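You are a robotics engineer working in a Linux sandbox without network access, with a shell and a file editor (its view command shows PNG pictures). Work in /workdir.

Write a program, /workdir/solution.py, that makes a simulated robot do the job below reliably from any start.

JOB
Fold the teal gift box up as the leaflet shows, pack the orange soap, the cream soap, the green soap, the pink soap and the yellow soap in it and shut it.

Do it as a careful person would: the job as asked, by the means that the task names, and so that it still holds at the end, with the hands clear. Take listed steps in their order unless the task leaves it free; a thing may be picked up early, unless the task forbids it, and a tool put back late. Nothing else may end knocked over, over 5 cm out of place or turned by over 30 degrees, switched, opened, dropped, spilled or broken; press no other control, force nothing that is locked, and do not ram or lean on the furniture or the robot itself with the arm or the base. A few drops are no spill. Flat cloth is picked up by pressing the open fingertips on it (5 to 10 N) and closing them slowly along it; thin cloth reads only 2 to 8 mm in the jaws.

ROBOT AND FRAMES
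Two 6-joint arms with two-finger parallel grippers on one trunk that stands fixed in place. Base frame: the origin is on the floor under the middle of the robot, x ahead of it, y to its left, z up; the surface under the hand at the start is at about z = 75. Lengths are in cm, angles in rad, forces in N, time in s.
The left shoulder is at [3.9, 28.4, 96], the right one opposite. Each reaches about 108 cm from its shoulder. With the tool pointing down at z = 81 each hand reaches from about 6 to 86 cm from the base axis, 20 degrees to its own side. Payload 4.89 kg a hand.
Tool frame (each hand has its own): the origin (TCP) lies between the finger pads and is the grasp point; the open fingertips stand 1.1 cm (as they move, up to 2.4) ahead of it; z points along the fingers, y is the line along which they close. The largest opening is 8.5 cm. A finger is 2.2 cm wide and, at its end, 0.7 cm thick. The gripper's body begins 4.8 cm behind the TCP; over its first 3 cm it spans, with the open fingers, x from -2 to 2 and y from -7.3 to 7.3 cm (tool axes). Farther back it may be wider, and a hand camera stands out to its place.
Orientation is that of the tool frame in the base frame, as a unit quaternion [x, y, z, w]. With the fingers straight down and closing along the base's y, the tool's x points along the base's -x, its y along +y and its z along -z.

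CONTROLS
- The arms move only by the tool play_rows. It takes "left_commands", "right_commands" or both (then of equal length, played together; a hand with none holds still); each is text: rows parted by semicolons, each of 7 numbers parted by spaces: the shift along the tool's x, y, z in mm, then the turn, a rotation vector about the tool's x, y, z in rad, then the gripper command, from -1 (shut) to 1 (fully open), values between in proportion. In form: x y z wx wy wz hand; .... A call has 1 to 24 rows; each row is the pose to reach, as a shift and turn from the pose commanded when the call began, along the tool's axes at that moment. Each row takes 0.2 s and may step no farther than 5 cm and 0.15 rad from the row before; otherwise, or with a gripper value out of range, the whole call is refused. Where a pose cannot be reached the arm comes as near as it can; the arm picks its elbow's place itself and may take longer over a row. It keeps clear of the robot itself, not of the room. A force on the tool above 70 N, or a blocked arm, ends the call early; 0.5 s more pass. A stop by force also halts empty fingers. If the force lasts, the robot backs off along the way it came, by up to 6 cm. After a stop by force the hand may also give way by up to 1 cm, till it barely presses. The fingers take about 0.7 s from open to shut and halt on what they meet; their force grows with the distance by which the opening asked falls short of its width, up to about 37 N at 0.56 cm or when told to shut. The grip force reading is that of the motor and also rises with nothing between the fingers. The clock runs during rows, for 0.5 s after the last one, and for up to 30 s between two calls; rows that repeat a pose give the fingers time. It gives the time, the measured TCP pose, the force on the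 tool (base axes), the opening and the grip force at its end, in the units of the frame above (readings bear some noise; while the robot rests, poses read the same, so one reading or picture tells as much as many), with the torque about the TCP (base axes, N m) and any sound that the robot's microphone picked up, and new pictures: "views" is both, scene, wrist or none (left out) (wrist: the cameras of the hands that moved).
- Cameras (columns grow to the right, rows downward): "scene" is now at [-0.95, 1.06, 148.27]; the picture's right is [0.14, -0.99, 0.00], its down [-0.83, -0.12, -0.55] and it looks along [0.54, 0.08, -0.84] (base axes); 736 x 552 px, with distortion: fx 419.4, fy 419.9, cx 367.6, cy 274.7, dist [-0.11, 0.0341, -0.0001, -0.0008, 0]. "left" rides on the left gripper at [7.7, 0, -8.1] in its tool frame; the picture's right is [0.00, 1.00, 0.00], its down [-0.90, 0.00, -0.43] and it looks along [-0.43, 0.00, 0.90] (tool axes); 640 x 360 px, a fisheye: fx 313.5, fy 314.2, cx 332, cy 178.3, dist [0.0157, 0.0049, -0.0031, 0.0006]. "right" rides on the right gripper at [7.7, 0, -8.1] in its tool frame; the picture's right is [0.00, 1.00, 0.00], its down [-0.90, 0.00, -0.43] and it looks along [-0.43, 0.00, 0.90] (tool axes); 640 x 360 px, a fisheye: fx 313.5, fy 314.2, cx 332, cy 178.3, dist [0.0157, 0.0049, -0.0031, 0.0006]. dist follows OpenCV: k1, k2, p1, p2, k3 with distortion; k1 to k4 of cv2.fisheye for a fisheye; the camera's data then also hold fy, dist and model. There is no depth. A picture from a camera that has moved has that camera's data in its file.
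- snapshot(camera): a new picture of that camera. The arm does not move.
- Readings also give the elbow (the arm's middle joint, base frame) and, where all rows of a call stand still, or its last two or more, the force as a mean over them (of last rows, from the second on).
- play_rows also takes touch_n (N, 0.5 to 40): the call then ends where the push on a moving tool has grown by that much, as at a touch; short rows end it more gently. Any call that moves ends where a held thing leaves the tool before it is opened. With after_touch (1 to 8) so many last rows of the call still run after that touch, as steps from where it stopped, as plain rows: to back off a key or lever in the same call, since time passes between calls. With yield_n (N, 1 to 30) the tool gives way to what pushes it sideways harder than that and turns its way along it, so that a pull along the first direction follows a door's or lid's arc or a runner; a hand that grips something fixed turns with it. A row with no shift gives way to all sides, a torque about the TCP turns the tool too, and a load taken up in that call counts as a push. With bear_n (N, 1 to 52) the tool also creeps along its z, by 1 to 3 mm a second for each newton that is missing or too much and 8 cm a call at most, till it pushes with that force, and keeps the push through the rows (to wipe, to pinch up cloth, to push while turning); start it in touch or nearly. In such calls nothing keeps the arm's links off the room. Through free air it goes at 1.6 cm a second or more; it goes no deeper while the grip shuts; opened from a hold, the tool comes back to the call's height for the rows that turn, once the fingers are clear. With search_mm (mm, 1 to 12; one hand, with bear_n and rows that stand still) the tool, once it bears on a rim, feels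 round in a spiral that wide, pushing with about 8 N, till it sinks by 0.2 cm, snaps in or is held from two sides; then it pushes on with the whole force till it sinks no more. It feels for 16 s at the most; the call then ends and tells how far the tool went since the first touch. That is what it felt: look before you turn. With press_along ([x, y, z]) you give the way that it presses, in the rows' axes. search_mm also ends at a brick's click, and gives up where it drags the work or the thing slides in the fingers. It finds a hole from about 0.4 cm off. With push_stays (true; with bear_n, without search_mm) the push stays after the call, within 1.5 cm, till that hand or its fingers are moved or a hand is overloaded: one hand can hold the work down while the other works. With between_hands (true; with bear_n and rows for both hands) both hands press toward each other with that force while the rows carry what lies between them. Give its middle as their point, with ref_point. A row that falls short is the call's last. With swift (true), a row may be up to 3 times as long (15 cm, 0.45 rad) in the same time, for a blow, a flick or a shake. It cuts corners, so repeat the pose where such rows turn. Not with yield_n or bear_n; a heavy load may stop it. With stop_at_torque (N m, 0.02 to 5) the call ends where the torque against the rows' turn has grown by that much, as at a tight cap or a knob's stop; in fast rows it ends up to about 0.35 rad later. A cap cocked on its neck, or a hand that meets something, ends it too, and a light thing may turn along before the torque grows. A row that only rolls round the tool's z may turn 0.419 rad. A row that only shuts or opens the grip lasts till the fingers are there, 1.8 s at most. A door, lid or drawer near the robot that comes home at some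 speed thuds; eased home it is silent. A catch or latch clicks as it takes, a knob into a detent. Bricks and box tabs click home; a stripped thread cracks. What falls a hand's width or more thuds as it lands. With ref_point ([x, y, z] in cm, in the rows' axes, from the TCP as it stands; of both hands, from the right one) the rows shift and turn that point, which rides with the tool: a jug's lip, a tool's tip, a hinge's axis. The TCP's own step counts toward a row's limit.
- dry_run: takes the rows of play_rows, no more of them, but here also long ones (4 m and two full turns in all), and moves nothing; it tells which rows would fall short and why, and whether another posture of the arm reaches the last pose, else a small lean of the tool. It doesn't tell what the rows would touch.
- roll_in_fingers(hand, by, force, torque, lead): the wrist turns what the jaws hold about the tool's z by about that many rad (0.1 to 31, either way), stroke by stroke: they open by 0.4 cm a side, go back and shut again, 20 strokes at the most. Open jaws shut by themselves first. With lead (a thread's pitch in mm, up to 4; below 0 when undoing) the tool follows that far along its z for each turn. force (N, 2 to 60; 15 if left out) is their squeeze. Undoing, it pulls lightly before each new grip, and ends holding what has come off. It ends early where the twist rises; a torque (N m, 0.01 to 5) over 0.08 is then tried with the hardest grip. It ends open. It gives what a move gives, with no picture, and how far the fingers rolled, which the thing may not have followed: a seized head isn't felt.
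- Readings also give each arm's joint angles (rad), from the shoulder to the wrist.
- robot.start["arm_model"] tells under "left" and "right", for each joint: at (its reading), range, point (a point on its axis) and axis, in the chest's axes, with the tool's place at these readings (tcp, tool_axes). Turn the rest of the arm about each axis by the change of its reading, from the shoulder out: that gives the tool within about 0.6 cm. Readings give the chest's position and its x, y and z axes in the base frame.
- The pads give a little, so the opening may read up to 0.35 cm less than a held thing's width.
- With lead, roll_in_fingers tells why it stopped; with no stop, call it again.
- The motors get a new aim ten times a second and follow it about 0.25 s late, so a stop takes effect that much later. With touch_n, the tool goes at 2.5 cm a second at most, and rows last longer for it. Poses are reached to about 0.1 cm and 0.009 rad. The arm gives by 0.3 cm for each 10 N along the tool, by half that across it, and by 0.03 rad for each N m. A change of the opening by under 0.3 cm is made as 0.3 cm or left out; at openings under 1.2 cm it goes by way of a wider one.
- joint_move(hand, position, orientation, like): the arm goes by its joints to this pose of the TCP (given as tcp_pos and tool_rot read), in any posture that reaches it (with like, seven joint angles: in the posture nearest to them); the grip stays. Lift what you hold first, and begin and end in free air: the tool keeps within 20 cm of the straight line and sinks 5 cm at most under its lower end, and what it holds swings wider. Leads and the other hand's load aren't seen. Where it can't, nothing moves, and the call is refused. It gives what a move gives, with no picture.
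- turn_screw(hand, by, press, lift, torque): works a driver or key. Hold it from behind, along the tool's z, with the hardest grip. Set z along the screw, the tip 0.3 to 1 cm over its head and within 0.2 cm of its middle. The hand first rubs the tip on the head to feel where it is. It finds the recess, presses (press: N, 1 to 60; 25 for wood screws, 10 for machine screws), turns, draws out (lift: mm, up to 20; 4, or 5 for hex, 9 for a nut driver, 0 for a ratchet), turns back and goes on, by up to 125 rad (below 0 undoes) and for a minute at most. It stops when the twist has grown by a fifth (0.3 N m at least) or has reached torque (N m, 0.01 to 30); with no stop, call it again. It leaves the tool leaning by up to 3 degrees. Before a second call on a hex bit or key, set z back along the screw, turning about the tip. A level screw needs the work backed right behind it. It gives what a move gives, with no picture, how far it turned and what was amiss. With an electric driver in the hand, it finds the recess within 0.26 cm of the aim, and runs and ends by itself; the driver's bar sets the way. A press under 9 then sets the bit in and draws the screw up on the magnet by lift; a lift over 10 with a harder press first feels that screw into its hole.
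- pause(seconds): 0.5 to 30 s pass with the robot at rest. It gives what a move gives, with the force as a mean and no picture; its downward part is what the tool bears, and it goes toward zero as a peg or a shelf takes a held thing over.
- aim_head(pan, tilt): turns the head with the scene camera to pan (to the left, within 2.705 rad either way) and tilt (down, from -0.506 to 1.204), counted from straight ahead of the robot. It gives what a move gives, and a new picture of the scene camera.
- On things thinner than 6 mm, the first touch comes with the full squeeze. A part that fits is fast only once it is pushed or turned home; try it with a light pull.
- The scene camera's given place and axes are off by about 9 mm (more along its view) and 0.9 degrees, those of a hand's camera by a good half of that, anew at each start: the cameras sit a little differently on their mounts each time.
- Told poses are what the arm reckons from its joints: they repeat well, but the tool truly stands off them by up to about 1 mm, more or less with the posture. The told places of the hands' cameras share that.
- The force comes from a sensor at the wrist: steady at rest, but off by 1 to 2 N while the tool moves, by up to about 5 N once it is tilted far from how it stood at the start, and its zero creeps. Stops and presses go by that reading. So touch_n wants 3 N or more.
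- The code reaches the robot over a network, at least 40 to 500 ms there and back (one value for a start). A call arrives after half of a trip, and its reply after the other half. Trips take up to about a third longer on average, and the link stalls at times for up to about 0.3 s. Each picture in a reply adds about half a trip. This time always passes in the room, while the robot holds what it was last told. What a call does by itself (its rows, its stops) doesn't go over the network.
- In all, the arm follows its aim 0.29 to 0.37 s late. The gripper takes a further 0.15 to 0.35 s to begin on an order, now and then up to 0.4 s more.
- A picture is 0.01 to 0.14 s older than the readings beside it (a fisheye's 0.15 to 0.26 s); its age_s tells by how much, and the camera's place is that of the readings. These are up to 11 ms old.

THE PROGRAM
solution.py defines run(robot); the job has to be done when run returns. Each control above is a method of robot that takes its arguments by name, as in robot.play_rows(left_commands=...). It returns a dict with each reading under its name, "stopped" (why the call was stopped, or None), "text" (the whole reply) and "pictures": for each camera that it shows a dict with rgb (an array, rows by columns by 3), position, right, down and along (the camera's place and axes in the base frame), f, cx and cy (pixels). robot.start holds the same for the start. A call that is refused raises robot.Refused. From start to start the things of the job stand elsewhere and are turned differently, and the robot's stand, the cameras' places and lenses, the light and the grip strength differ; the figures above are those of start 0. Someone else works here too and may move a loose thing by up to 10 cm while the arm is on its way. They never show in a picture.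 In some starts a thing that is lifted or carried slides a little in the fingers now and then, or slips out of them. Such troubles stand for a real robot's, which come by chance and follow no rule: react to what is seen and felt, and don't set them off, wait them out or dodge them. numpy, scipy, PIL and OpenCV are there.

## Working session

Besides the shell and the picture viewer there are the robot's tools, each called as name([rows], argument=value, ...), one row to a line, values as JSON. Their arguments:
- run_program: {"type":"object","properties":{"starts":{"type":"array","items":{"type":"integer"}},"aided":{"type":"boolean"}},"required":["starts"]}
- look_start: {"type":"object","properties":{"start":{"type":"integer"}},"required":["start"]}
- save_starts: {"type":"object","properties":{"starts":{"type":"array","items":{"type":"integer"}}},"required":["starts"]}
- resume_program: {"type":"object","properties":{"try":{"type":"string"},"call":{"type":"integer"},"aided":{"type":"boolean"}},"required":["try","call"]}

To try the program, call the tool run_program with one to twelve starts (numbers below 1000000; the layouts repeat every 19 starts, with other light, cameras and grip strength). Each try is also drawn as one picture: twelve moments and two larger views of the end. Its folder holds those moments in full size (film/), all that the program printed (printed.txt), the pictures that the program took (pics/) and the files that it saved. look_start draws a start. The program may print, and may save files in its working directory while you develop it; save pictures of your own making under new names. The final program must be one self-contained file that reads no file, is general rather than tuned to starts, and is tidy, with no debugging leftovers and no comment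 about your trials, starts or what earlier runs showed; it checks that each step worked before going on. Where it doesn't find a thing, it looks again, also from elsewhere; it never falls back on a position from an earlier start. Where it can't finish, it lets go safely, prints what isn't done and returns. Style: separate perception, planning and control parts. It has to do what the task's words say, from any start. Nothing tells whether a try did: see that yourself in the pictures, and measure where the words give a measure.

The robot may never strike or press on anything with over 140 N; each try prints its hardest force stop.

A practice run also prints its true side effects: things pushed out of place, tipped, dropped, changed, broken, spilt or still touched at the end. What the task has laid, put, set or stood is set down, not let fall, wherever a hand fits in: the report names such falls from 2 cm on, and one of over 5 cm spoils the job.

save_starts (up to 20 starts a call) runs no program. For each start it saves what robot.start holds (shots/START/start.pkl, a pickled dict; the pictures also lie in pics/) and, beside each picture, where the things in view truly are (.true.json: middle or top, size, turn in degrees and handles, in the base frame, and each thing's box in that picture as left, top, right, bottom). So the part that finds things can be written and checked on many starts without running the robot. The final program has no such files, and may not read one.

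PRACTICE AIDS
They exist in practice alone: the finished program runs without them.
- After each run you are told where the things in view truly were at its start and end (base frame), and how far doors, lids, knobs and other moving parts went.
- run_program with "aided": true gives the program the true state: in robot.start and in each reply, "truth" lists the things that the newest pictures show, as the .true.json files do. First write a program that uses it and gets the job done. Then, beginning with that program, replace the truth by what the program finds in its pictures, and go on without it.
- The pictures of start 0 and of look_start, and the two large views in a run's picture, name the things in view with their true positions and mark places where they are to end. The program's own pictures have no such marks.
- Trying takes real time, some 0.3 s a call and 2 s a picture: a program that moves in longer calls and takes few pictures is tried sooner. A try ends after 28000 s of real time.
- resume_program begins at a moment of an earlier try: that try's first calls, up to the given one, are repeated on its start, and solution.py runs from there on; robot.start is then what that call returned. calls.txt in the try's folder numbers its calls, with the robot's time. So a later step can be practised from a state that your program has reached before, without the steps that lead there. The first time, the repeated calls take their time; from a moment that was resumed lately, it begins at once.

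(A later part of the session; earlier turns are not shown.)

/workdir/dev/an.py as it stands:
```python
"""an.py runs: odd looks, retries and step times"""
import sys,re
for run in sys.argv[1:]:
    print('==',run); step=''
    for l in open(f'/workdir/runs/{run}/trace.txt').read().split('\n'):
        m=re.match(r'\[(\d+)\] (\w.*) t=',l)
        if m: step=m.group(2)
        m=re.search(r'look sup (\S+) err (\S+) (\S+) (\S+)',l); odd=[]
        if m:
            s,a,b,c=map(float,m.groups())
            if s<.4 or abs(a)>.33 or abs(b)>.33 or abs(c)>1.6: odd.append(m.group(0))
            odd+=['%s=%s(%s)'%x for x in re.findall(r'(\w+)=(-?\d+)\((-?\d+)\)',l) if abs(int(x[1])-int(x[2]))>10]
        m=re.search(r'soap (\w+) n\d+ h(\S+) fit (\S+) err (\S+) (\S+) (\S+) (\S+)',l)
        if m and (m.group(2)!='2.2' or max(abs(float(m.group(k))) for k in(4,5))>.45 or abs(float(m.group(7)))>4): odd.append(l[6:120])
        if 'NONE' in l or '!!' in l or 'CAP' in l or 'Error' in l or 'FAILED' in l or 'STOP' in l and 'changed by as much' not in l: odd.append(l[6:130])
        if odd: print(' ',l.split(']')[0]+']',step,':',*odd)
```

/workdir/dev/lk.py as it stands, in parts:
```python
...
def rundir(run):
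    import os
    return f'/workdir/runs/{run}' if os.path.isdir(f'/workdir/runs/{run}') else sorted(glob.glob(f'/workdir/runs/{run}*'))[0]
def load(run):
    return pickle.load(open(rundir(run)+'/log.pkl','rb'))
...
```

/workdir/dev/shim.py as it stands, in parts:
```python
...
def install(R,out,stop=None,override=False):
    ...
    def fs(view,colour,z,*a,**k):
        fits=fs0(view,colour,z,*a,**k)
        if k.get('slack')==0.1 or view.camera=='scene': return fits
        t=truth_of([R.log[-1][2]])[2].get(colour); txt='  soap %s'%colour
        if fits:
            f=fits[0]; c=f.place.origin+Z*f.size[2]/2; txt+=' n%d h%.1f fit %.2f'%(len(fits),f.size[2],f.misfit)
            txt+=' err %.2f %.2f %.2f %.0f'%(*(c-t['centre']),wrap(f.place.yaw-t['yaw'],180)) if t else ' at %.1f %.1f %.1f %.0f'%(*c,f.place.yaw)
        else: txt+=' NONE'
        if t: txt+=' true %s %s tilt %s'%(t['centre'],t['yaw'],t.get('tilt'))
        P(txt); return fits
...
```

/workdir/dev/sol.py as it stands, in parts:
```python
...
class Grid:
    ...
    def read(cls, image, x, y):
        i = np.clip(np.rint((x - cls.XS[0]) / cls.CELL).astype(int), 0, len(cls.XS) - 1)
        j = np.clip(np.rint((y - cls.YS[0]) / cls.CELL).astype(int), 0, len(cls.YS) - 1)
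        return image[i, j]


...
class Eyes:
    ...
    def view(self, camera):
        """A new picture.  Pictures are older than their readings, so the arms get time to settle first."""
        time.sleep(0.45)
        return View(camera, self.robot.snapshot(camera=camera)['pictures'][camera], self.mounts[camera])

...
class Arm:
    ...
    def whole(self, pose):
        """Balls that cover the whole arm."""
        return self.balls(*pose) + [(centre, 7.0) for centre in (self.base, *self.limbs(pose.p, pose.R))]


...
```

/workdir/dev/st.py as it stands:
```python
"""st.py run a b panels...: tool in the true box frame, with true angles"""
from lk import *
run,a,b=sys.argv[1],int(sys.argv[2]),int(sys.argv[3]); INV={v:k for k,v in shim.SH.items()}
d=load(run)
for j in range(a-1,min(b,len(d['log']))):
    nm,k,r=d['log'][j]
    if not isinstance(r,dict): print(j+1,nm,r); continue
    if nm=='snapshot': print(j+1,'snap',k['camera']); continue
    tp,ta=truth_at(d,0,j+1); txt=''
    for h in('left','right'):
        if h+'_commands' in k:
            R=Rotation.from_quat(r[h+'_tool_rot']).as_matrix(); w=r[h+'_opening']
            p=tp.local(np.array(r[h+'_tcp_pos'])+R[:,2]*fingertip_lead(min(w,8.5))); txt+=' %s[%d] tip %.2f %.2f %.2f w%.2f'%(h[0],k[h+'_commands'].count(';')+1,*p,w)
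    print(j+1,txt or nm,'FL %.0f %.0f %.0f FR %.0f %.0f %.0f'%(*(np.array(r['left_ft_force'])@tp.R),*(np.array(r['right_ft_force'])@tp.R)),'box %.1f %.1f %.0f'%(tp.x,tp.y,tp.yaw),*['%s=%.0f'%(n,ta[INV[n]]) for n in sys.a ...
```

```bash
cd /workdir/dev; python3 an.py 058_start19 058_start22 058_start24 058_start33 058_start37 058_start30 058_start31 058_start25 058_start26 | cut -c1-200
```

```text
== 058_start19
  [65] fold_side 1 : look sup 0.82 err -0.03 -0.39 0.5
  [196] fold_wings : FLAP=20(35)
  [207] fold_wings : FLAP=20(34)
  [210] fold_wings : FLAP=20(33)
  [218] fold_wings : FLAP=20(33)
  [224] fold_wings : FLAP=20(32)
  [235] fold_wings : FLAP=20(32)
  [289] pack orange :   soap orange n1 h2.2 fit 0.10 err -0.77 0.57 1.36 2 true [43.0, -23.6, 76.8] -16.0 tilt 0
  [291] pack orange :   soap orange n1 h2.2 fit 0.10 err -0.90 0.65 1.46 1 true [43.0, -23.6, 76.8] -16.0 tilt 0
  [295] pack orange :   STOP stopped in row 4 (right hand): the held thing left the tool; the commanded pose 
  [295] pack orange : !! Trying again: stopped in row 4 (right hand): the held thing left the tool; the commanded pose is now the measured one
  [297] pack orange :   soap orange n1 h2.2 fit 0.05 err -0.69 0.38 1.83 1 true [43.1, -23.5, 76.8] -18.0 tilt 0
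  [299] pack orange :   soap orange n1 h2.2 fit 0.10 err -0.97 0.71 1.44 1 true [43.1, -23.5, 76.8] -18.0 tilt 0
  [313] pack orange :   soap orange n1 h2.2 fit 0.07 err -1.05 0.05 1.84 2 true [49.5, 26.4, 76.4] -14.0 tilt 0
  [316] search cream :   soap cream n1 h2.2 fit 0.10 err -0.96 0.91 2.04 1 true [53.8, -23.0, 76.8] -23.0 tilt 0
  [318] search cream :   soap cream n2 h2.2 fit 0.14 err -1.08 0.78 1.64 0 true [53.8, -23.0, 76.8] -23.0 tilt 0
  [320] search cream :   soap cream n1 h2.2 fit 0.14 err -1.14 0.86 1.64 0 true [53.8, -23.0, 76.8] -23.0 tilt 0
  [324] search cream : !! INJECT drop cream [11.2, -2, 0]
  [327] search cream : !! Trying again: injected drop
  [344] search cream :   soap cream n2 h2.2 fit 0.10 err -0.54 -0.02 1.79 -0 true [43.1, 25.8, 76.4] -105.0 tilt 180
  [347] pack green :   soap green n1 h2.2 fit 0.09 err -0.86 0.56 1.41 0 true [45.6, -16.0, 76.8] -21.0 tilt 0
  [349] pack green :   soap green n1 h2.2 fit 0.10 err -0.93 0.56 1.44 0 true [45.6, -16.0, 76.8] -21.0 tilt 0
  [363] pack green :   soap green n1 h2.2 fit 0.08 err -1.18 0.39 2.08 0 true [48.2, 20.3, 76.4] -15.0 tilt 0
  [366] pack pink :   soap pink n1 h2.2 fit 0.09 err -1.14 0.68 1.51 1 true [56.4, -15.5, 76.8] -14.0 tilt 0
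  [368] pack pink :   soap pink n1 h2.2 fit 0.09 err -1.04 0.62 1.43 1 true [56.4, -15.5, 76.8] -14.0 tilt 0
  [382] pack pink :   soap pink n1 h2.2 fit 0.08 err -0.98 0.52 2.01 -0 true [46.7, 14.5, 76.4] -14.0 tilt 0
  [401] pack yellow :   soap orange n1 h2.2 fit 0.12 err -0.99 0.10 0.12 6 true [49.5, 26.4, 76.4] -14.0 tilt 0
  [415] shut : look sup 0.38 err -0.08 0.15 1.0
  [427] shut :   soap orange NONE true [48.8, 26.4, 76.4] -14.0 tilt 0
  [427] shut :   soap cream NONE true [42.5, 25.8, 76.4] -105.0 tilt 180
  [427] shut :   soap green NONE true [47.5, 20.4, 76.4] -15.0 tilt 0
  [427] shut :   soap pink NONE true [46.0, 14.6, 76.4] -14.0 tilt 0
  [427] shut :   soap yellow NONE true [40.1, 18.3, 76.4] -104.0 tilt 0
  [427] shut :   soap orange NONE true [48.8, 26.4, 76.4] -14.0 tilt 0
  [427] shut :   soap cream n2 h2.2 fit 0.11 err -6.03 -72.33 -0.06 19 true [42.5, 25.8, 76.4] -105.0 tilt 180
  [427] shut :   soap green NONE true [47.5, 20.4, 76.4] -15.0 tilt 0
  [427] shut :   soap pink NONE true [46.0, 14.6, 76.4] -14.0 tilt 0
  [427] shut :   soap yellow NONE true [40.1, 18.3, 76.4] -104.0 tilt 0
  [427] shut : !! The box is folded, packed and shut.
== 058_start22
  [182] raise_back : look FAILED
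  [186] raise_back : !! Trying again: lost sight of the box
  [205] raise_back : look sup 0.37 err 0.13 -0.35 0.9
  [214] raise_back : RW=12(0)
  [230] fold_wings : RW=12(0) FLAP=20(39)
  [241] fold_wings : RW=12(0) FLAP=20(39)
  [244] fold_wings : RW=12(0) FLAP=20(39)
  [251] fold_wings : FLAP=20(39) RW=12(0)
  [262] fold_wings : FLAP=20(39)
  [265] fold_wings : FLAP=20(39)
  [280] fold_flap : look sup 0.34 err 0.00 0.51 0.2 FLAP=20(38)
  [315] pack orange :   soap orange n1 h2.2 fit 0.11 err -0.53 0.90 1.33 1 true [40.9, -17.5, 76.8] -54.0 tilt 0
  [329] pack orange :   soap orange n1 h2.2 fit 0.08 err -0.93 -0.25 1.80 1 true [47.2, 22.6, 76.4] -4.0 tilt 0
  [332] pack cream :   soap cream n1 h2.2 fit 0.07 err -0.43 1.19 1.59 1 true [49.8, -23.6, 76.8] -61.0 tilt 0
  [334] pack cream :   soap cream n1 h2.2 fit 0.07 err -0.33 1.04 1.57 0 true [49.8, -23.6, 76.8] -61.0 tilt 0
  [348] pack cream :   soap cream n1 h2.2 fit 0.07 err -1.39 0.02 2.02 1 true [46.7, 16.5, 76.4] -5.0 tilt 0
  [355] pack green : !! INJECT drop green [-2.0, 0.2, 0]
  [358] pack green : !! Trying again: injected drop
  [360] pack green :   soap green n1 h4.2 fit 0.19 err 0.26 0.05 0.26 0 true [41.6, 18.8, 77.4] -94.0 tilt 90
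  [360] pack green :   soap green n1 h2.2 fit 0.21 err 1.29 -0.01 1.31 1 true [41.6, 18.8, 77.4] -94.0 tilt 90
  [362] pack green :   soap green n1 h4.2 fit 0.13 err 0.19 0.03 0.05 0 true [41.6, 18.8, 77.4] -94.0 tilt 90
  [391] lay_flat green :   soap green n1 h2.2 fit 0.08 err -0.72 -0.27 1.98 -0 true [40.6, 20.9, 76.4] -94.0 tilt 0
  [394] pack pink :   soap pink n1 h2.2 fit 0.09 err -0.62 0.84 1.45 1 true [56.5, -19.2, 76.8] -52.0 tilt 0
  [396] pack pink :   soap pink n1 h2.2 fit 0.10 err -0.57 0.96 1.53 1 true [56.5, -19.2, 76.8] -52.0 tilt 0
  [410] pack pink :   soap pink n1 h2.2 fit 0.08 err -0.93 0.28 1.96 0 true [46.3, 10.3, 76.4] -5.0 tilt 0
  [429] pack yellow :   soap yellow n1 h2.2 fit 0.09 err -0.50 0.06 1.85 -0 true [39.9, 13.1, 76.4] -94.0 tilt 0
  [455] shut :   soap orange NONE true [46.9, 22.4, 76.4] -5.0 tilt 0
  [455] shut :   soap green NONE true [40.3, 20.9, 76.4] -96.0 tilt 0
  [455] shut :   soap pink NONE true [45.8, 10.2, 76.4] -6.0 tilt 0
  [455] shut :   soap yellow NONE true [39.5, 13.1, 76.4] -95.0 tilt 0
  [455] shut :   soap orange NONE true [46.9, 22.4, 76.4] -5.0 tilt 0
  [455] shut :   soap cream NONE
  [455] shut :   soap green NONE true [40.3, 20.9, 76.4] -96.0 tilt 0
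  [455] shut :   soap pink NONE true [45.8, 10.2, 76.4] -6.0 tilt 0
  [455] shut :   soap yellow NONE true [39.5, 13.1, 76.4] -95.0 tilt 0
  [455] shut : !! The box is folded, packed and shut.
== 058_start24
  [204] fold_wings : look sup 0.73 err 0.35 -0.01 1.6
  [270] stand_lid :   STOP a pose is out of reach row 13 (row 13: the arm would meet the other arm; short by 1.1 cm and 0.0 rad)
  [271] stand_lid :   STOP a pose is out of reach row 6 (row 6: the arm would meet the other arm; short by 0.4 cm and 0.0 rad)
  [298] pack orange : !! INJECT drop orange [9.6, 0, 10]
  [301] pack orange : !! Trying again: injected drop
  [303] pack orange :   soap orange n1 h4.2 fit 0.15 err 0.30 0.01 -0.12 -1 true [44.8, 15.1, 77.4] 168.0 tilt 90
  [303] pack orange :   soap orange NONE true [44.8, 15.1, 77.4] 168.0 tilt 90
  [305] pack orange :   soap orange n1 h4.2 fit 0.21 err -0.19 0.12 0.10 -0 true [44.8, 15.1, 77.4] 168.0 tilt 90
  [307] pack orange :   soap orange n1 h4.2 fit 0.21 err -0.21 0.12 0.12 -0 true [44.8, 15.1, 77.4] 168.0 tilt 90
  [307] pack orange :   soap orange NONE true [44.8, 15.1, 77.4] 168.0 tilt 90
  [314] lay_flat orange :   STOP stopped in row 6 (right hand): the held thing left the tool; the commanded pose 
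  [314] lay_flat orange : !! Trying again: stopped in row 6 (right hand): the held thing left the tool; the commanded pose is now the measured one
  [334] lay_flat orange :   soap orange n1 h2.2 fit 0.08 err -1.00 0.04 1.86 2 true [53.0, 27.6, 76.4] -20.0 tilt 180
  [337] pack cream :   soap cream n1 h2.2 fit 0.11 err -0.89 0.41 1.46 -0 true [52.2, -14.1, 76.8] 173.0 tilt 0
  [339] pack cream :   soap cream n1 h2.2 fit 0.14 err -1.03 0.30 1.51 -2 true [52.2, -14.1, 76.8] 173.0 tilt 0
  [353] pack cream :   soap cream n1 h2.2 fit 0.06 err -1.21 0.48 2.00 1 true [51.2, 21.5, 76.4] 160.0 tilt 0
  [356] pack green :   soap green n1 h2.2 fit 0.08 err -0.75 0.31 1.21 1 true [62.0, -18.7, 76.8] 175.0 tilt 0
  [358] pack green :   soap green n1 h2.2 fit 0.09 err -0.89 0.31 1.28 0 true [62.0, -18.7, 76.8] 175.0 tilt 0
  [372] pack green :   soap green n1 h2.2 fit 0.10 err -0.82 0.57 2.10 0 true [49.1, 15.9, 76.4] 160.0 tilt 0
  [394] pack yellow :   soap yellow n1 h2.2 fit 0.20 err 0.19 -0.72 1.33 -1 true [61.5, -26.6, 76.8] 178.0 tilt 0
  [396] pack yellow :   soap yellow n1 h2.2 fit 0.25 err 0.23 -1.35 1.93 0 true [61.5, -26.6, 76.8] 178.0 tilt 0
  [436] shut :   soap orange NONE true [52.5, 27.6, 76.4] -20.0 tilt 180
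  [436] shut :   soap cream n1 h2.2 fit 0.24 err 23.52 15.10 0.00 33 true [50.7, 21.6, 76.4] 160.0 tilt 0
  [436] shut :   soap green NONE true [48.6, 16.0, 76.4] 160.0 tilt 0
  [436] shut :   soap pink NONE true [45.9, 27.6, 76.4] 70.0 tilt 0
  [436] shut :   soap yellow NONE true [43.3, 20.2, 76.4] 70.0 tilt 0
  [436] shut :   soap orange NONE true [52.5, 27.6, 76.4] -20.0 tilt 180
  [436] shut :   soap cream n2 h2.2 fit 0.23 err -23.34 -43.66 0.03 20 true [50.7, 21.6, 76.4] 160.0 tilt 0
  [436] shut :   soap green NONE true [48.6, 16.0, 76.4] 160.0 tilt 0
  [436] shut :   soap pink NONE true [45.9, 27.6, 76.4] 70.0 tilt 0
  [436] shut :   soap yellow NONE true [43.3, 20.2, 76.4] 70.0 tilt 0
  [436] shut : !! The box is folded, packed and shut.
== 058_start33
  [188] fold_wings : FLAP=21(58)
  [199] fold_wings : FLAP=21(59)
  [202] fold_wings : FLAP=21(59)
  [208] fold_wings : FLAP=21(59)
  [220] fold_wings : FLAP=21(59)
  [223] fold_wings : FLAP=21(59)
  [229] fold_flap : look sup 0.39 err 0.01 0.10 0.1 FLAP=21(59)
  [279] pack orange :   soap orange n1 h2.2 fit 0.06 err -0.95 -0.47 1.85 2 true [43.7, 9.1, 76.4] -180.0 tilt 0
  [282] pack cream :   soap cream n1 h2.2 fit 0.08 err -0.30 -1.17 1.57 -0 true [42.4, -30.8, 76.8] -115.0 tilt 0
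  [296] pack cream :   soap cream n1 h2.2 fit 0.09 err -1.71 -0.35 2.27 -2 true [43.8, 3.1, 76.4] -180.0 tilt 0
  [316] pack pink :   soap pink NONE true [49.8, -33.7, 76.8] -106.0 tilt 0
  [318] pack pink :   soap pink NONE true [49.8, -33.7, 76.8] -106.0 tilt 0
  [332] pack pink :   soap pink n1 h2.2 fit 0.07 err -0.98 -0.06 2.00 -1 true [43.8, -3.0, 76.4] 180.0 tilt 0
  [375] shut :   soap orange NONE true [43.3, 9.0, 76.4] 179.0 tilt 0
  [375] shut :   soap cream NONE true [43.3, 3.0, 76.4] 179.0 tilt 0
  [375] shut :   soap green NONE true [37.0, 7.0, 76.4] -91.0 tilt 0
  [375] shut :   soap pink NONE true [43.2, -3.1, 76.4] 179.0 tilt 0
  [375] shut :   soap yellow NONE true [36.6, -0.9, 76.4] -91.0 tilt 0
  [375] shut :   soap orange NONE true [43.3, 9.0, 76.4] 179.0 tilt 0
  [375] shut :   soap cream n2 h2.2 fit 0.22 err -8.67 -52.06 0.03 -84 true [43.3, 3.0, 76.4] 179.0 tilt 0
  [375] shut :   soap green NONE true [37.0, 7.0, 76.4] -91.0 tilt 0
  [375] shut :   soap pink NONE true [43.2, -3.1, 76.4] 179.0 tilt 0
  [375] shut :   soap yellow NONE true [36.6, -0.9, 76.4] -91.0 tilt 0
  [375] shut : !! The box is folded, packed and shut.
== 058_start37
  [166] roll_front : WT=94(83) IW=86(97)
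  [169] raise_back : WT=94(83) IW=86(97)
  [175] raise_back : WT=94(83) IW=86(97)
  [182] raise_back : IW=86(97) WT=94(83)
  [193] raise_back : IW=86(97) WT=94(83)
  [205] fold_wings : WT=94(83) IW=86(97)
  [211] fold_wings : WT=94(83) IW=86(97)
  [255] fold_flap : WT=94(83) IW=86(97)
  [261] fold_flap : WT=94(83) IW=86(97)
  [276] fold_flap : WT=94(83)
  [278] stand_lid : WT=94(83) IW=86(97)
  [290] stand_lid : IW=86(97)
  [293] stand_lid : IW=86(97)
  [299] stand_lid : IW=86(97)
  [304] pack orange :   soap orange n1 h2.2 fit 0.11 err -0.85 -0.69 1.38 -1 true [50.4, -23.2, 76.8] 44.0 tilt 0
  [317] pack orange : IW=86(97)
  [318] pack orange :   soap orange n1 h2.2 fit 0.08 err -1.00 -0.24 1.82 2 true [47.5, 20.8, 76.4] -7.0 tilt 0
  [321] pack cream :   soap cream n1 h2.2 fit 0.11 err -1.18 -0.35 1.61 -2 true [55.3, -13.7, 76.8] 37.0 tilt 0
  [323] pack cream :   soap cream n1 h2.2 fit 0.12 err -0.82 -0.66 1.54 0 true [55.3, -13.7, 76.8] 37.0 tilt 0
  [336] pack cream : IW=86(97)
  [337] pack cream :   soap cream n1 h2.2 fit 0.06 err -1.49 -0.04 2.03 -0 true [46.9, 14.8, 76.4] -6.0 tilt 0
  [355] pack green : IW=86(97)
  [356] pack green :   soap green n1 h2.2 fit 0.05 err -0.57 -0.19 1.82 -1 true [41.0, 19.2, 76.4] 84.0 tilt 0
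  [361] pack pink :   soap pink n1 h2.2 fit 0.10 err -0.80 -0.67 1.42 -1 true [50.1, -7.6, 76.8] 46.0 tilt 0
  [374] pack pink : IW=86(97)
  [375] pack pink :   soap pink n1 h2.2 fit 0.09 err -1.02 0.19 1.99 -1 true [46.2, 8.7, 76.4] -5.0 tilt 0
  [391] pack yellow : IW=86(97)
  [406] shut : IW=86(97)
  [418] shut :   soap orange NONE true [47.3, 20.7, 76.4] -8.0 tilt 0
  [418] shut :   soap cream NONE true [46.5, 14.6, 76.4] -7.0 tilt 0
  [418] shut :   soap green NONE true [40.7, 19.2, 76.4] 83.0 tilt 0
  [418] shut :   soap pink NONE true [45.7, 8.6, 76.4] -6.0 tilt 0
  [418] shut :   soap yellow NONE true [39.6, 11.5, 76.4] 84.0 tilt 0
  [418] shut :   soap orange NONE true [47.3, 20.7, 76.4] -8.0 tilt 0
  [418] shut :   soap cream NONE true [46.5, 14.6, 76.4] -7.0 tilt 0
  [418] shut :   soap green NONE true [40.7, 19.2, 76.4] 83.0 tilt 0
  [418] shut :   soap pink NONE true [45.7, 8.6, 76.4] -6.0 tilt 0
  [418] shut :   soap yellow NONE true [39.6, 11.5, 76.4] 84.0 tilt 0
  [418] shut : !! The box is folded, packed and shut.
== 058_start30
  [249] stand_lid :   STOP a pose is out of reach row 10 (row 10: the arm would meet the other arm; short by 0.6 cm and 0.122 rad)
  [250] stand_lid :   STOP a pose is out of reach row 1 (row 1: the arm would meet the other arm; short by 0.6 cm and 0.122 rad)
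  [251] stand_lid :   STOP a pose is out of reach row 3 (row 3: the arm would meet the other arm; short by 1.1 cm and 0.0 rad)
  [252] stand_lid :   STOP a pose is out of reach row 4 (row 4: the arm would meet the other arm; short by 1.0 cm and 0.0 rad)
  [253] stand_lid :   STOP a pose is out of reach row 5 (row 5: the arm would meet the other arm; short by 3.3 cm and 0.0 rad)
  [254] stand_lid :   STOP a pose is out of reach row 1 (row 1: the arm would meet the other arm; short by 3.3 cm and 0.0 rad)
  [255] stand_lid :   STOP a pose is out of reach row 4 (row 4: the arm would meet the other arm; short by 0.8 cm and 0.0 rad)
  [256] stand_lid :   STOP a pose is out of reach row 2 (row 2: the arm would meet the other arm; short by 3.5 cm and 0.0 rad)
  [257] stand_lid :   STOP a pose is out of reach row 1 (row 1: the arm would meet the other arm; short by 3.5 cm and 0.0 rad)
  [257] stand_lid : !! Trying again: a pose is out of reach
  [258] stand_lid :   STOP a pose is out of reach row 1 (row 1: the arm would meet the other arm; short by 3.4 cm and 0.0 rad)
  [267] stand_lid :   STOP a pose is out of reach row 21 (row 21: the arm would meet the other arm; short by 1.0 cm and 0.07 rad)
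  [268] stand_lid :   STOP a pose is out of reach row 1 (row 1: the arm would meet the other arm; short by 1.0 cm and 0.07 rad)
  [269] stand_lid :   STOP a pose is out of reach row 3 (row 3: the arm would meet the other arm; short by 1.1 cm and 0.0 rad)
  [270] stand_lid :   STOP a pose is out of reach row 4 (row 4: the arm would meet the other arm; short by 1.0 cm and 0.0 rad)
  [271] stand_lid :   STOP a pose is out of reach row 4 (row 4: the arm would meet the other arm; short by 0.7 cm and 0.0 rad)
  [272] stand_lid :   STOP a pose is out of reach row 1 (row 1: the arm would meet the other arm; short by 4.0 cm and 0.0 rad)
  [273] stand_lid :   STOP a pose is out of reach row 4 (row 4: the arm would meet the other arm; short by 0.8 cm and 0.0 rad)
  [274] stand_lid :   STOP a pose is out of reach row 2 (row 2: the arm would meet the other arm; short by 3.5 cm and 0.0 rad)
  [275] stand_lid :   STOP a pose is out of reach row 1 (row 1: the arm would meet the other arm; short by 3.5 cm and 0.0 rad)
  [275] stand_lid : !! Trying again: a pose is out of reach
  [276] stand_lid :   STOP a pose is out of reach row 1 (row 1: the arm would meet the other arm; short by 3.9 cm and 0.0 rad)
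  [285] stand_lid :   STOP a pose is out of reach row 21 (row 21: the arm would meet the other arm; short by 1.1 cm and 0.087 rad)
  [286] stand_lid :   STOP a pose is out of reach row 1 (row 1: the arm would meet the other arm; short by 1.1 cm and 0.087 rad)
  [287] stand_lid :   STOP a pose is out of reach row 3 (row 3: the arm would meet the other arm; short by 1.2 cm and 0.0 rad)
  [288] stand_lid :   STOP a pose is out of reach row 4 (row 4: the arm would meet the other arm; short by 1.0 cm and 0.0 rad)
  [289] stand_lid :   STOP a pose is out of reach row 4 (row 4: the arm would meet the other arm; short by 0.8 cm and 0.0 rad)
  [290] stand_lid :   STOP a pose is out of reach row 1 (row 1: the arm would meet the other arm; short by 2.0 cm and 0.0 rad)
  [291] stand_lid :   STOP a pose is out of reach row 4 (row 4: the arm would meet the other arm; short by 0.8 cm and 0.0 rad)
  [292] stand_lid :   STOP a pose is out of reach row 2 (row 2: the arm would meet the other arm; short by 3.5 cm and 0.0 rad)
  [293] stand_lid :   STOP a pose is out of reach row 1 (row 1: the arm would meet the other arm; short by 3.5 cm and 0.0 rad)
  [293] stand_lid : !! Stopped, as a pose is out of reach. Not done: stand the lid up, pack the soaps, shut the lid
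== 058_start31
  [44] fold_side 1 : look sup 0.70 err 0.07 -0.40 0.1
  [187] roll_front : IW=45(97) WT=56(84)
  [191] roll_front : !! Trying again: the front wall is not locked
  [220] roll_front : IW=86(97)
  [223] raise_back : IW=86(97)
  [229] raise_back : IW=86(97)
  [236] raise_back : IW=86(97)
  [247] raise_back : IW=86(97)
  [260] fold_wings : IW=86(97)
  [266] fold_wings : IW=86(97)
  [309] fold_flap : IW=86(97)
  [315] fold_flap : IW=86(97)
  [316] fold_flap :   STOP a pose is out of reach row 11 (row 11: the arm would meet the other arm; short by 0.7 cm and 0.035 rad)
  [317] fold_flap :   STOP a pose is out of reach row 1 (row 1: the arm would meet the other arm; short by 1.9 cm and 0.087 rad)
  [318] fold_flap :   STOP a pose is out of reach row 2 (row 2: the arm would meet the other arm; short by 2.1 cm and 0.105 rad)
  [335] stand_lid : IW=86(97)
  [338] stand_lid :   STOP a pose is out of reach row 10 (row 10: the arm would meet the other arm; short by 0.8 cm and 0.14 rad)
  [339] stand_lid :   STOP a pose is out of reach row 1 (row 1: the arm would meet the other arm; short by 0.2 cm and 0.052 rad)
  [340] stand_lid :   STOP a pose is out of reach row 1 (row 1: the arm would meet the other arm; short by 1.2 cm and 0.017 rad)
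  [341] stand_lid :   STOP a pose is out of reach row 4 (row 4: the arm would meet the other arm; short by 0.8 cm and 0.0 rad)
  [343] stand_lid :   STOP a pose is out of reach row 5 (row 5: the arm would meet the other arm; short by 1.0 cm and 0.0 rad)
  [344] stand_lid :   STOP a pose is out of reach row 2 (row 2: the arm would meet the other arm; short by 3.4 cm and 0.0 rad)
  [345] stand_lid :   STOP a pose is out of reach row 1 (row 1: the arm would meet the other arm; short by 3.4 cm and 0.0 rad)
  [345] stand_lid : !! Trying again: a pose is out of reach
  [349] stand_lid : IW=86(97)
  [351] stand_lid : IW=86(97)
  [354] stand_lid :   STOP a pose is out of reach row 23 (row 23: the arm would meet the other arm; short by 3.7 cm and 0.017 rad)
  [355] stand_lid :   STOP a pose is out of reach row 1 (row 1: the arm would meet the other arm; short by 0.3 cm and 0.017 rad)
  [356] stand_lid :   STOP a pose is out of reach row 1 (row 1: the arm would meet the other arm; short by 1.3 cm and 0.0 rad)
  [357] stand_lid :   STOP a pose is out of reach row 4 (row 4: the arm would meet the other arm; short by 1.0 cm and 0.0 rad)
  [359] stand_lid :   STOP a pose is out of reach row 5 (row 5: the arm would meet the other arm; short by 1.0 cm and 0.0 rad)
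  [360] stand_lid :   STOP a pose is out of reach row 2 (row 2: the arm would meet the other arm; short by 3.4 cm and 0.0 rad)
  [361] stand_lid :   STOP a pose is out of reach row 1 (row 1: the arm would meet the other arm; short by 3.4 cm and 0.0 rad)
  [361] stand_lid : !! Trying again: a pose is out of reach
  [365] stand_lid : IW=86(97)
  [367] stand_lid : IW=86(97)
  [370] stand_lid :   STOP a pose is out of reach row 23 (row 23: the arm would meet the other arm; short by 3.7 cm and 0.017 rad)
  [371] stand_lid :   STOP a pose is out of reach row 2 (row 2: the arm would meet the other arm; short by 3.8 cm and 0.017 rad)
  [372] stand_lid :   STOP a pose is out of reach row 1 (row 1: the arm would meet the other arm; short by 0.9 cm and 0.0 rad)
  [373] stand_lid :   STOP a pose is out of reach row 4 (row 4: the arm would meet the other arm; short by 0.8 cm and 0.0 rad)
  [375] stand_lid :   STOP a pose is out of reach row 5 (row 5: the arm would meet the other arm; short by 0.9 cm and 0.0 rad)
  [376] stand_lid :   STOP a pose is out of reach row 2 (row 2: the arm would meet the other arm; short by 3.4 cm and 0.0 rad)
  [377] stand_lid :   STOP a pose is out of reach row 1 (row 1: the arm would meet the other arm; short by 3.4 cm and 0.0 rad)
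  [377] stand_lid : !! Stopped, as a pose is out of reach. Not done: stand the lid up, pack the soaps, shut the lid
== 058_start25
  [45] fold_side 1 : RF=-12(-23)
  [286] pack orange :   soap orange n1 h2.2 fit 0.08 err -0.96 -0.42 1.95 2 true [44.2, 22.3, 76.4] 175.0 tilt 0
  [303] pack cream :   soap cream n1 h2.2 fit 0.09 err -0.90 -0.14 1.84 1 true [43.9, 16.1, 76.4] 175.0 tilt 0
  [323] pack pink :   soap pink n1 h2.2 fit 0.10 err 0.00 -0.51 1.32 2 true [44.6, -22.6, 76.8] -110.0 tilt 0
  [337] pack pink :   soap pink n1 h2.2 fit 0.09 err -0.97 0.13 2.09 -0 true [43.4, 10.1, 76.4] 175.0 tilt 0
  [344] pack yellow :   STOP stopped in row 4 (right hand): the held thing left the tool; the commanded pose 
  [344] pack yellow : !! Trying again: stopped in row 4 (right hand): the held thing left the tool; the commanded pose is now the measured one
  [362] pack yellow :   soap cream n1 h2.2 fit 0.13 err 0.90 -0.02 -0.52 5 true [43.9, 16.1, 76.4] 175.0 tilt 0
  [376] shut : !! INJECT noflap
  [384] shut : !! Trying again: the lid is not shut
  [388] shut : look sup 0.30 err 0.09 0.06 0.3 LW=87(47) RW=87(44) LID=62(74)
  [392] shut : look sup 0.37 err 0.06 0.06 0.3 LW=87(47) RW=87(44) LID=62(4)
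  [416] shut : look sup 0.44 err -0.02 -0.53 0.3 FLAP=40(90)
  [416] shut :   soap orange NONE
  [416] shut :   soap cream NONE
  [416] shut :   soap green NONE
  [416] shut :   soap pink NONE
  [416] shut :   soap yellow NONE
  [416] shut :   soap orange NONE
  [416] shut :   soap green NONE
  [416] shut :   soap pink NONE
  [416] shut :   soap yellow NONE
  [416] shut : !! The box is folded, packed and shut.
== 058_start26
  [141] roll_front : !! INJECT draw
  [145] roll_front : !! Trying again: injected
  [149] roll_front : IW=14(27)
  [265] fold_flap : FLAP=84(115)
  [268] fold_flap : FLAP=84(115)
  [270] stand_lid : FLAP=84(115)
  [273] stand_lid :   STOP stopped in row 17 (right hand): the force on the tool passed its limit at 70 N (
  [277] stand_lid : !! Trying again: stopped in row 17 (right hand): the force on the tool passed its limit at 70 N (the readings are from after
  [297] stand_lid : FLAP=84(111)
  [309] pack orange :   soap orange n1 h2.2 fit 0.10 err -0.87 0.24 1.33 2 true [43.3, -37.9, 76.8] -21.0 tilt 0
  [311] pack orange :   soap orange n1 h2.2 fit 0.10 err -0.91 0.36 1.37 2 true [43.3, -37.9, 76.8] -21.0 tilt 0
  [325] pack orange :   soap orange n1 h2.2 fit 0.07 err -0.92 -0.43 1.82 1 true [39.0, 10.6, 76.4] 1.0 tilt 0
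  [328] pack cream :   soap cream n1 h2.2 fit 0.06 err -0.98 0.16 1.61 0 true [54.0, -38.2, 76.8] -28.0 tilt 0
  [330] pack cream :   soap cream n1 h2.2 fit 0.06 err -1.00 0.20 1.55 0 true [54.0, -38.2, 76.8] -28.0 tilt 0
  [344] pack cream :   soap cream n1 h2.2 fit 0.09 err -0.85 -0.30 1.97 1 true [39.2, 4.6, 76.4] 0.0 tilt 0
  [366] pack pink :   soap pink n1 h2.2 fit 0.09 err -0.87 0.27 1.42 2 true [57.2, -30.9, 76.8] -19.0 tilt 0
  [380] pack pink :   soap pink n1 h2.2 fit 0.08 err -0.88 -0.01 2.00 0 true [39.2, -1.6, 76.4] 1.0 tilt 0
  [413] shut : FLAP=84(110)
  [413] shut : !! INJECT noflap
  [421] shut : !! Trying again: the lid is not shut
  [425] shut : RW=87(45) LW=88(48) FLAP=84(111) LID=63(7)
  [429] shut : LW=88(48) RW=87(45) FLAP=84(111) LID=63(1)
  [439] shut : FLAP=78(111) LID=76(62)
  [447] shut : !! Trying again: the front wall is not felt
  [451] shut : look sup 0.34 err 0.07 0.02 0.5 RW=88(45) LW=88(48) FLAP=80(111) LID=76(1)
  [455] shut : LW=88(48) RW=88(45) LID=76(1) FLAP=80(111)
  [465] shut : FLAP=77(111)
  [477] shut : look sup 0.48 err -0.00 -1.84 0.9 FLAP=10(90)
  [477] shut :   soap orange NONE true [41.6, 10.5, 76.4] 1.0 tilt 0
  [477] shut :   soap cream NONE true [41.8, 4.4, 76.4] 0.0 tilt 0
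  [477] shut :   soap green NONE true [35.4, 8.1, 76.4] -89.0 tilt 0
  [477] shut :   soap pink NONE true [41.9, -1.7, 76.4] 1.0 tilt 0
  [477] shut :   soap yellow NONE true [35.4, 0.3, 76.4] -89.0 tilt 0
  [477] shut :   soap orange NONE true [41.6, 10.5, 76.4] 1.0 tilt 0
  [477] shut :   soap cream NONE true [41.8, 4.4, 76.4] 0.0 tilt 0
  [477] shut :   soap green NONE true [35.4, 8.1, 76.4] -89.0 tilt 0
  [477] shut :   soap pink NONE true [41.9, -1.7, 76.4] 1.0 tilt 0
  [477] shut :   soap yellow NONE true [35.4, 0.3, 76.4] -89.0 tilt 0
  [477] shut : !! The box is folded, packed and shut.
```

```bash
cd /workdir/dev; python3 - <<'E'
def sub(p,a,b):
    s=open(p).read(); assert s.count(a)==1,(p,a,s.count(a)); open(p,'w').write(s.replace(a,b))
sub('shim.py',"if k.get('slack')==0.1 or view.camera=='scene': return fits","if k.get('slack')==0.1 or view.camera=='scene' or 'slack' not in k and not a or 77<z<79 and not(fits and fits[0].misfit<.12 and abs(fits[0].place.z-z)<.25): return fits")
sub('an.py',"if abs(int(x[1])-int(x[2]))>10]","if abs(int(x[1])-int(x[2]))>12]")
sub('an.py',"        if m and (m.group(2)!='2.2'","        if step=='shut' and 'soap' in l: continue\n        if m and float(m.group(6))<1.1 and (m.group(2)!='2.2'")
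sub('an.py',"        if odd: print(","        key=re.sub(r'[\\d.]+','',' '.join(odd))\n        if key==last: continue\n        if odd: last=key\n        if odd: print(")
sub('an.py',"step=''","step=last=''")
E
for s in 30 31 24; do grep -E 'slide|stand_lid|fold_flap|fold_wings|raise_back' ../runs/058_start$s/trace.txt | tail -9 | tr '\n' ';'; echo; done; python3 st.py 058_start30 245 250 BW;  python3 st.py 058_start31 333 339 BW; python3 st.py 058_start24 268 272 BW; python3 st.py 058_start31 315 319 BW
```

```text
[47]   slide 1 (44 25 -63) (50 18 -90);[143] raise_back t=381;[143]   slide 1 (49 18 -89) (39 16 -90);[180] fold_wings t=478;[200]   slide 1 (39 16 -90) (46 16 -95);[228] fold_flap t=582;[244] stand_lid t=626;[262] stand_lid t=658;[280] stand_lid t=693;
[220] raise_back t=573;[220]   slide -1 (52 22 -88) (38 18 -110);[257] fold_wings t=670;[257]   slide -1 (38 18 -109) (40 18 -75);[307] fold_flap t=778;[307]   slide -1 (40 18 -75) (38 18 -110);[333] stand_lid t=838;[349] stand_lid t=868;[365] stand_lid t=902;
[55]   slide 1 (44 22 -8) (52 14 -100);[151] raise_back t=397;[151]   slide 1 (52 14 -98) (39 15 -105);[187] fold_wings t=491;[207]   slide 1 (39 15 -104) (39 18 -90);[235] fold_flap t=592;[235]   slide 1 (39 18 -89) (39 14 -105);[265] stand_lid t=665;[279]   slide 1 (38 14 -104) (48 22 -110);
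245  r[7] tip 2.98 -7.95 9.98 w5.03 FL -0 0 -1 FR -0 1 1 box 46.5 16.5 -95 BW=4  
246 snap right
247  r[4] tip 2.97 -7.82 5.79 w5.03 FL -0 -0 -0 FR -0 1 1 box 46.5 16.5 -95 BW=4  
248  r[4] tip 2.98 -7.84 5.12 w5.08 FL 0 -0 -0 FR 1 0 7 box 46.5 16.5 -95 BW=4  
249  l[14] tip -3.43 31.56 15.62 w0.00 FL -0 0 -1 FR 1 0 7 box 46.5 16.5 -95 BW=4  
250  l[5] tip -3.44 31.56 15.62 w0.00 FL -1 0 -0 FR 1 0 7 box 46.5 16.5 -95 BW=4  
333 snap right
334  r[7] tip 3.07 -8.28 10.06 w4.97 FL -0 -0 0 FR -0 -0 1 box 37.6 18.0 -110 BW=4  
335 snap right
336  r[4] tip 3.09 -8.12 5.85 w4.97 FL -1 -0 1 FR 0 -0 -1 box 37.6 18.0 -110 BW=4  
337  r[4] tip 3.01 -8.05 5.10 w5.00 FL -0 -0 1 FR 1 -0 5 box 37.6 18.0 -110 BW=4  
338  l[14] tip -3.18 31.54 15.40 w0.00 FL -0 -0 0 FR 2 -1 5 box 37.6 18.0 -110 BW=4  
339  l[6] tip -3.07 31.59 15.49 w0.00 FL -0 -0 1 FR 1 -0 4 box 37.6 18.0 -110 BW=4  
268  r[4] tip 2.92 -7.88 5.92 w4.99 FL -0 0 0 FR -1 1 1 box 39.1 13.4 -105 BW=4  
269  r[4] tip 2.77 -7.91 5.17 w5.04 FL -0 0 0 FR 2 1 9 box 39.1 13.4 -105 BW=4  
270  l[14] tip -3.38 31.91 5.02 w0.00 FL -1 1 0 FR 2 1 9 box 39.1 13.4 -105 BW=4  
271  l[7] tip -3.34 31.79 4.40 w0.00 FL -1 1 1 FR 1 1 8 box 39.1 13.4 -105 BW=4  
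272  l[24] tip -3.32 18.25 15.31 w0.00 FL -1 2 1 FR 1 -0 11 box 38.3 13.6 -105 BW=4  
315 snap left
316  l[14] tip -7.87 22.32 14.61 w4.48 FL -8 -17 0 FR 9 17 -1 box 37.6 18.0 -110 BW=4  
317  l[4] tip -7.87 22.32 14.61 w4.48 FL -8 -16 0 FR 9 17 -1 box 37.6 18.0 -110 BW=4  
318  r[6] tip -0.61 27.15 13.80 w0.00 FL -6 -19 -0 FR 7 19 -0 box 37.6 18.0 -110 BW=4  
319  r[5] tip 1.94 18.51 12.13 w0.00 FL 0 -0 0 FR -0 0 -0 box 37.6 18.0 -110 BW=4  
```

View /workdir/runs/058_start30/film.png

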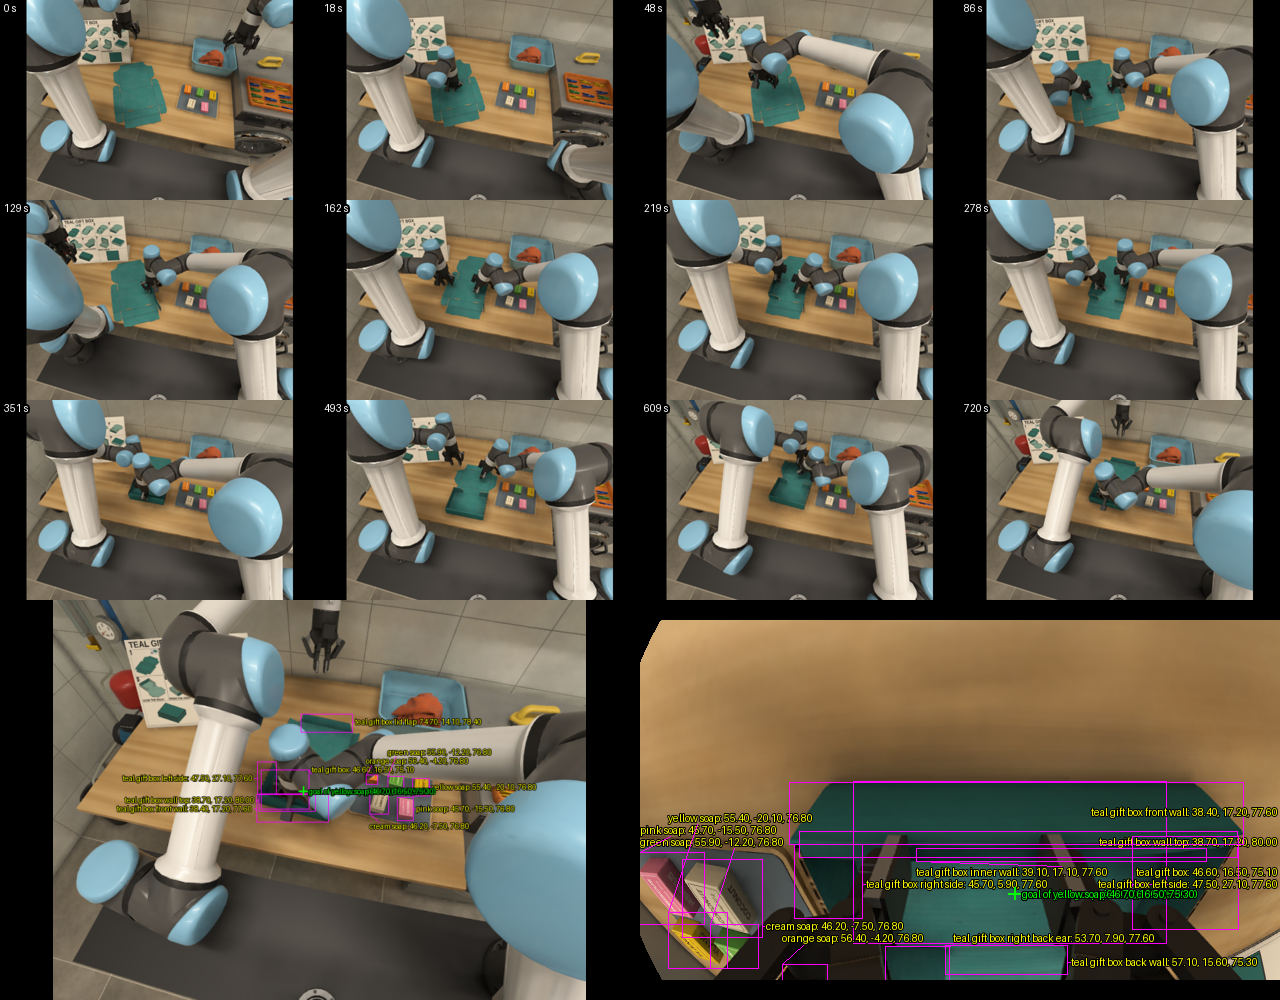

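```bash
cd /workdir/dev; cat > t14.py <<'E'
from lk import *
def gaps(d,r):
    st=d['start']; ch=np.array(st['chest position']); arms={s:Arm(st['arm_model'][h],ch) for s,h in HANDS.items()}
    P={s:Pose(np.array(r[h+'_tcp_pos']),Rotation.from_quat(r[h+'_tool_rot']).as_matrix(),min(8.5,r[h+'_opening'])) for s,h in HANDS.items()}
    A,B=[arms[s].whole(P[s]) for s in HANDS]
    D=np.linalg.norm(np.array([c for c,_ in A])[:,None]-np.array([c for c,_ in B]),axis=-1)-np.array([r for _,r in A])[:,None]-np.array([r for _,r in B])
    i,j=np.unravel_index(D.argmin(),D.shape); return D.min(),int(i),int(j)
met=[];free=[]
for run in sys.argv[1:]:
    d=load(run); tr=[(int(l[1:].split(']')[0]),l.split()[1]) for l in open(rundir(run)+'/trace.txt') if ' t=' in l]; F={}
    for j,(n,k,r) in enumerate(d['log'],1):
        if n!='play_rows' or not isinstance(r,dict): continue
        g=gaps(d,r); step=([s for c,s in tr if c<j] or ['survey'])[-1]
        if 'meet the other arm' in r['text']: met.append((round(g[0],1),g[1],g[2]))
        elif g[0]<F.get(step,(1.0,))[0]: F[step]=(round(float(g[0]),1),g[1],g[2])
    print(run,F)
import collections; print(sorted(collections.Counter((float(a),b,c) for a,b,c in met).items()))
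E
python3 t14.py 058_start{19,20,22,23,24,25,26,30,31,33,36,37} 057_start{21,28,34}
```

```text
058_start19 {'fold_side': (-1.4, 9, 10), 'roll_front': (0.1, 10, 9)}
058_start20 {}
058_start22 {}
058_start23 {'roll_front': (0.8, 10, 9)}
058_start24 {'fold_side': (-0.6, 9, 10), 'roll_front': (-1.0, 10, 9), 'fold_flap': (0.9, 10, 9)}
058_start25 {}
058_start26 {}
058_start30 {'roll_front': (-0.4, 10, 9)}
058_start31 {'roll_front': (-0.9, 10, 9), 'fold_flap': (0.4, 10, 9), 'stand_lid': (-1.2, 23, 9)}
058_start33 {}
058_start36 {'roll_front': (0.3, 10, 9), 'stand_lid': (-1.6, 23, 9)}
058_start37 {}
057_start21 {'stand_lid': (-0.1, 21, 9)}
057_start28 {}
057_start34 {'stand_lid': (-1.2, 23, 9)}
[((-1.8, 23, 9), 3), ((-1.7, 23, 9), 7), ((-1.6, 23, 9), 2), ((-1.5, 23, 9), 8), ((-1.4, 23, 9), 3), ((-1.3, 9, 9), 1), ((-1.2, 9, 9), 2), ((1.2, 25, 9), 6), ((1.3, 25, 9), 19), ((1.4, 25, 9), 4)]
```

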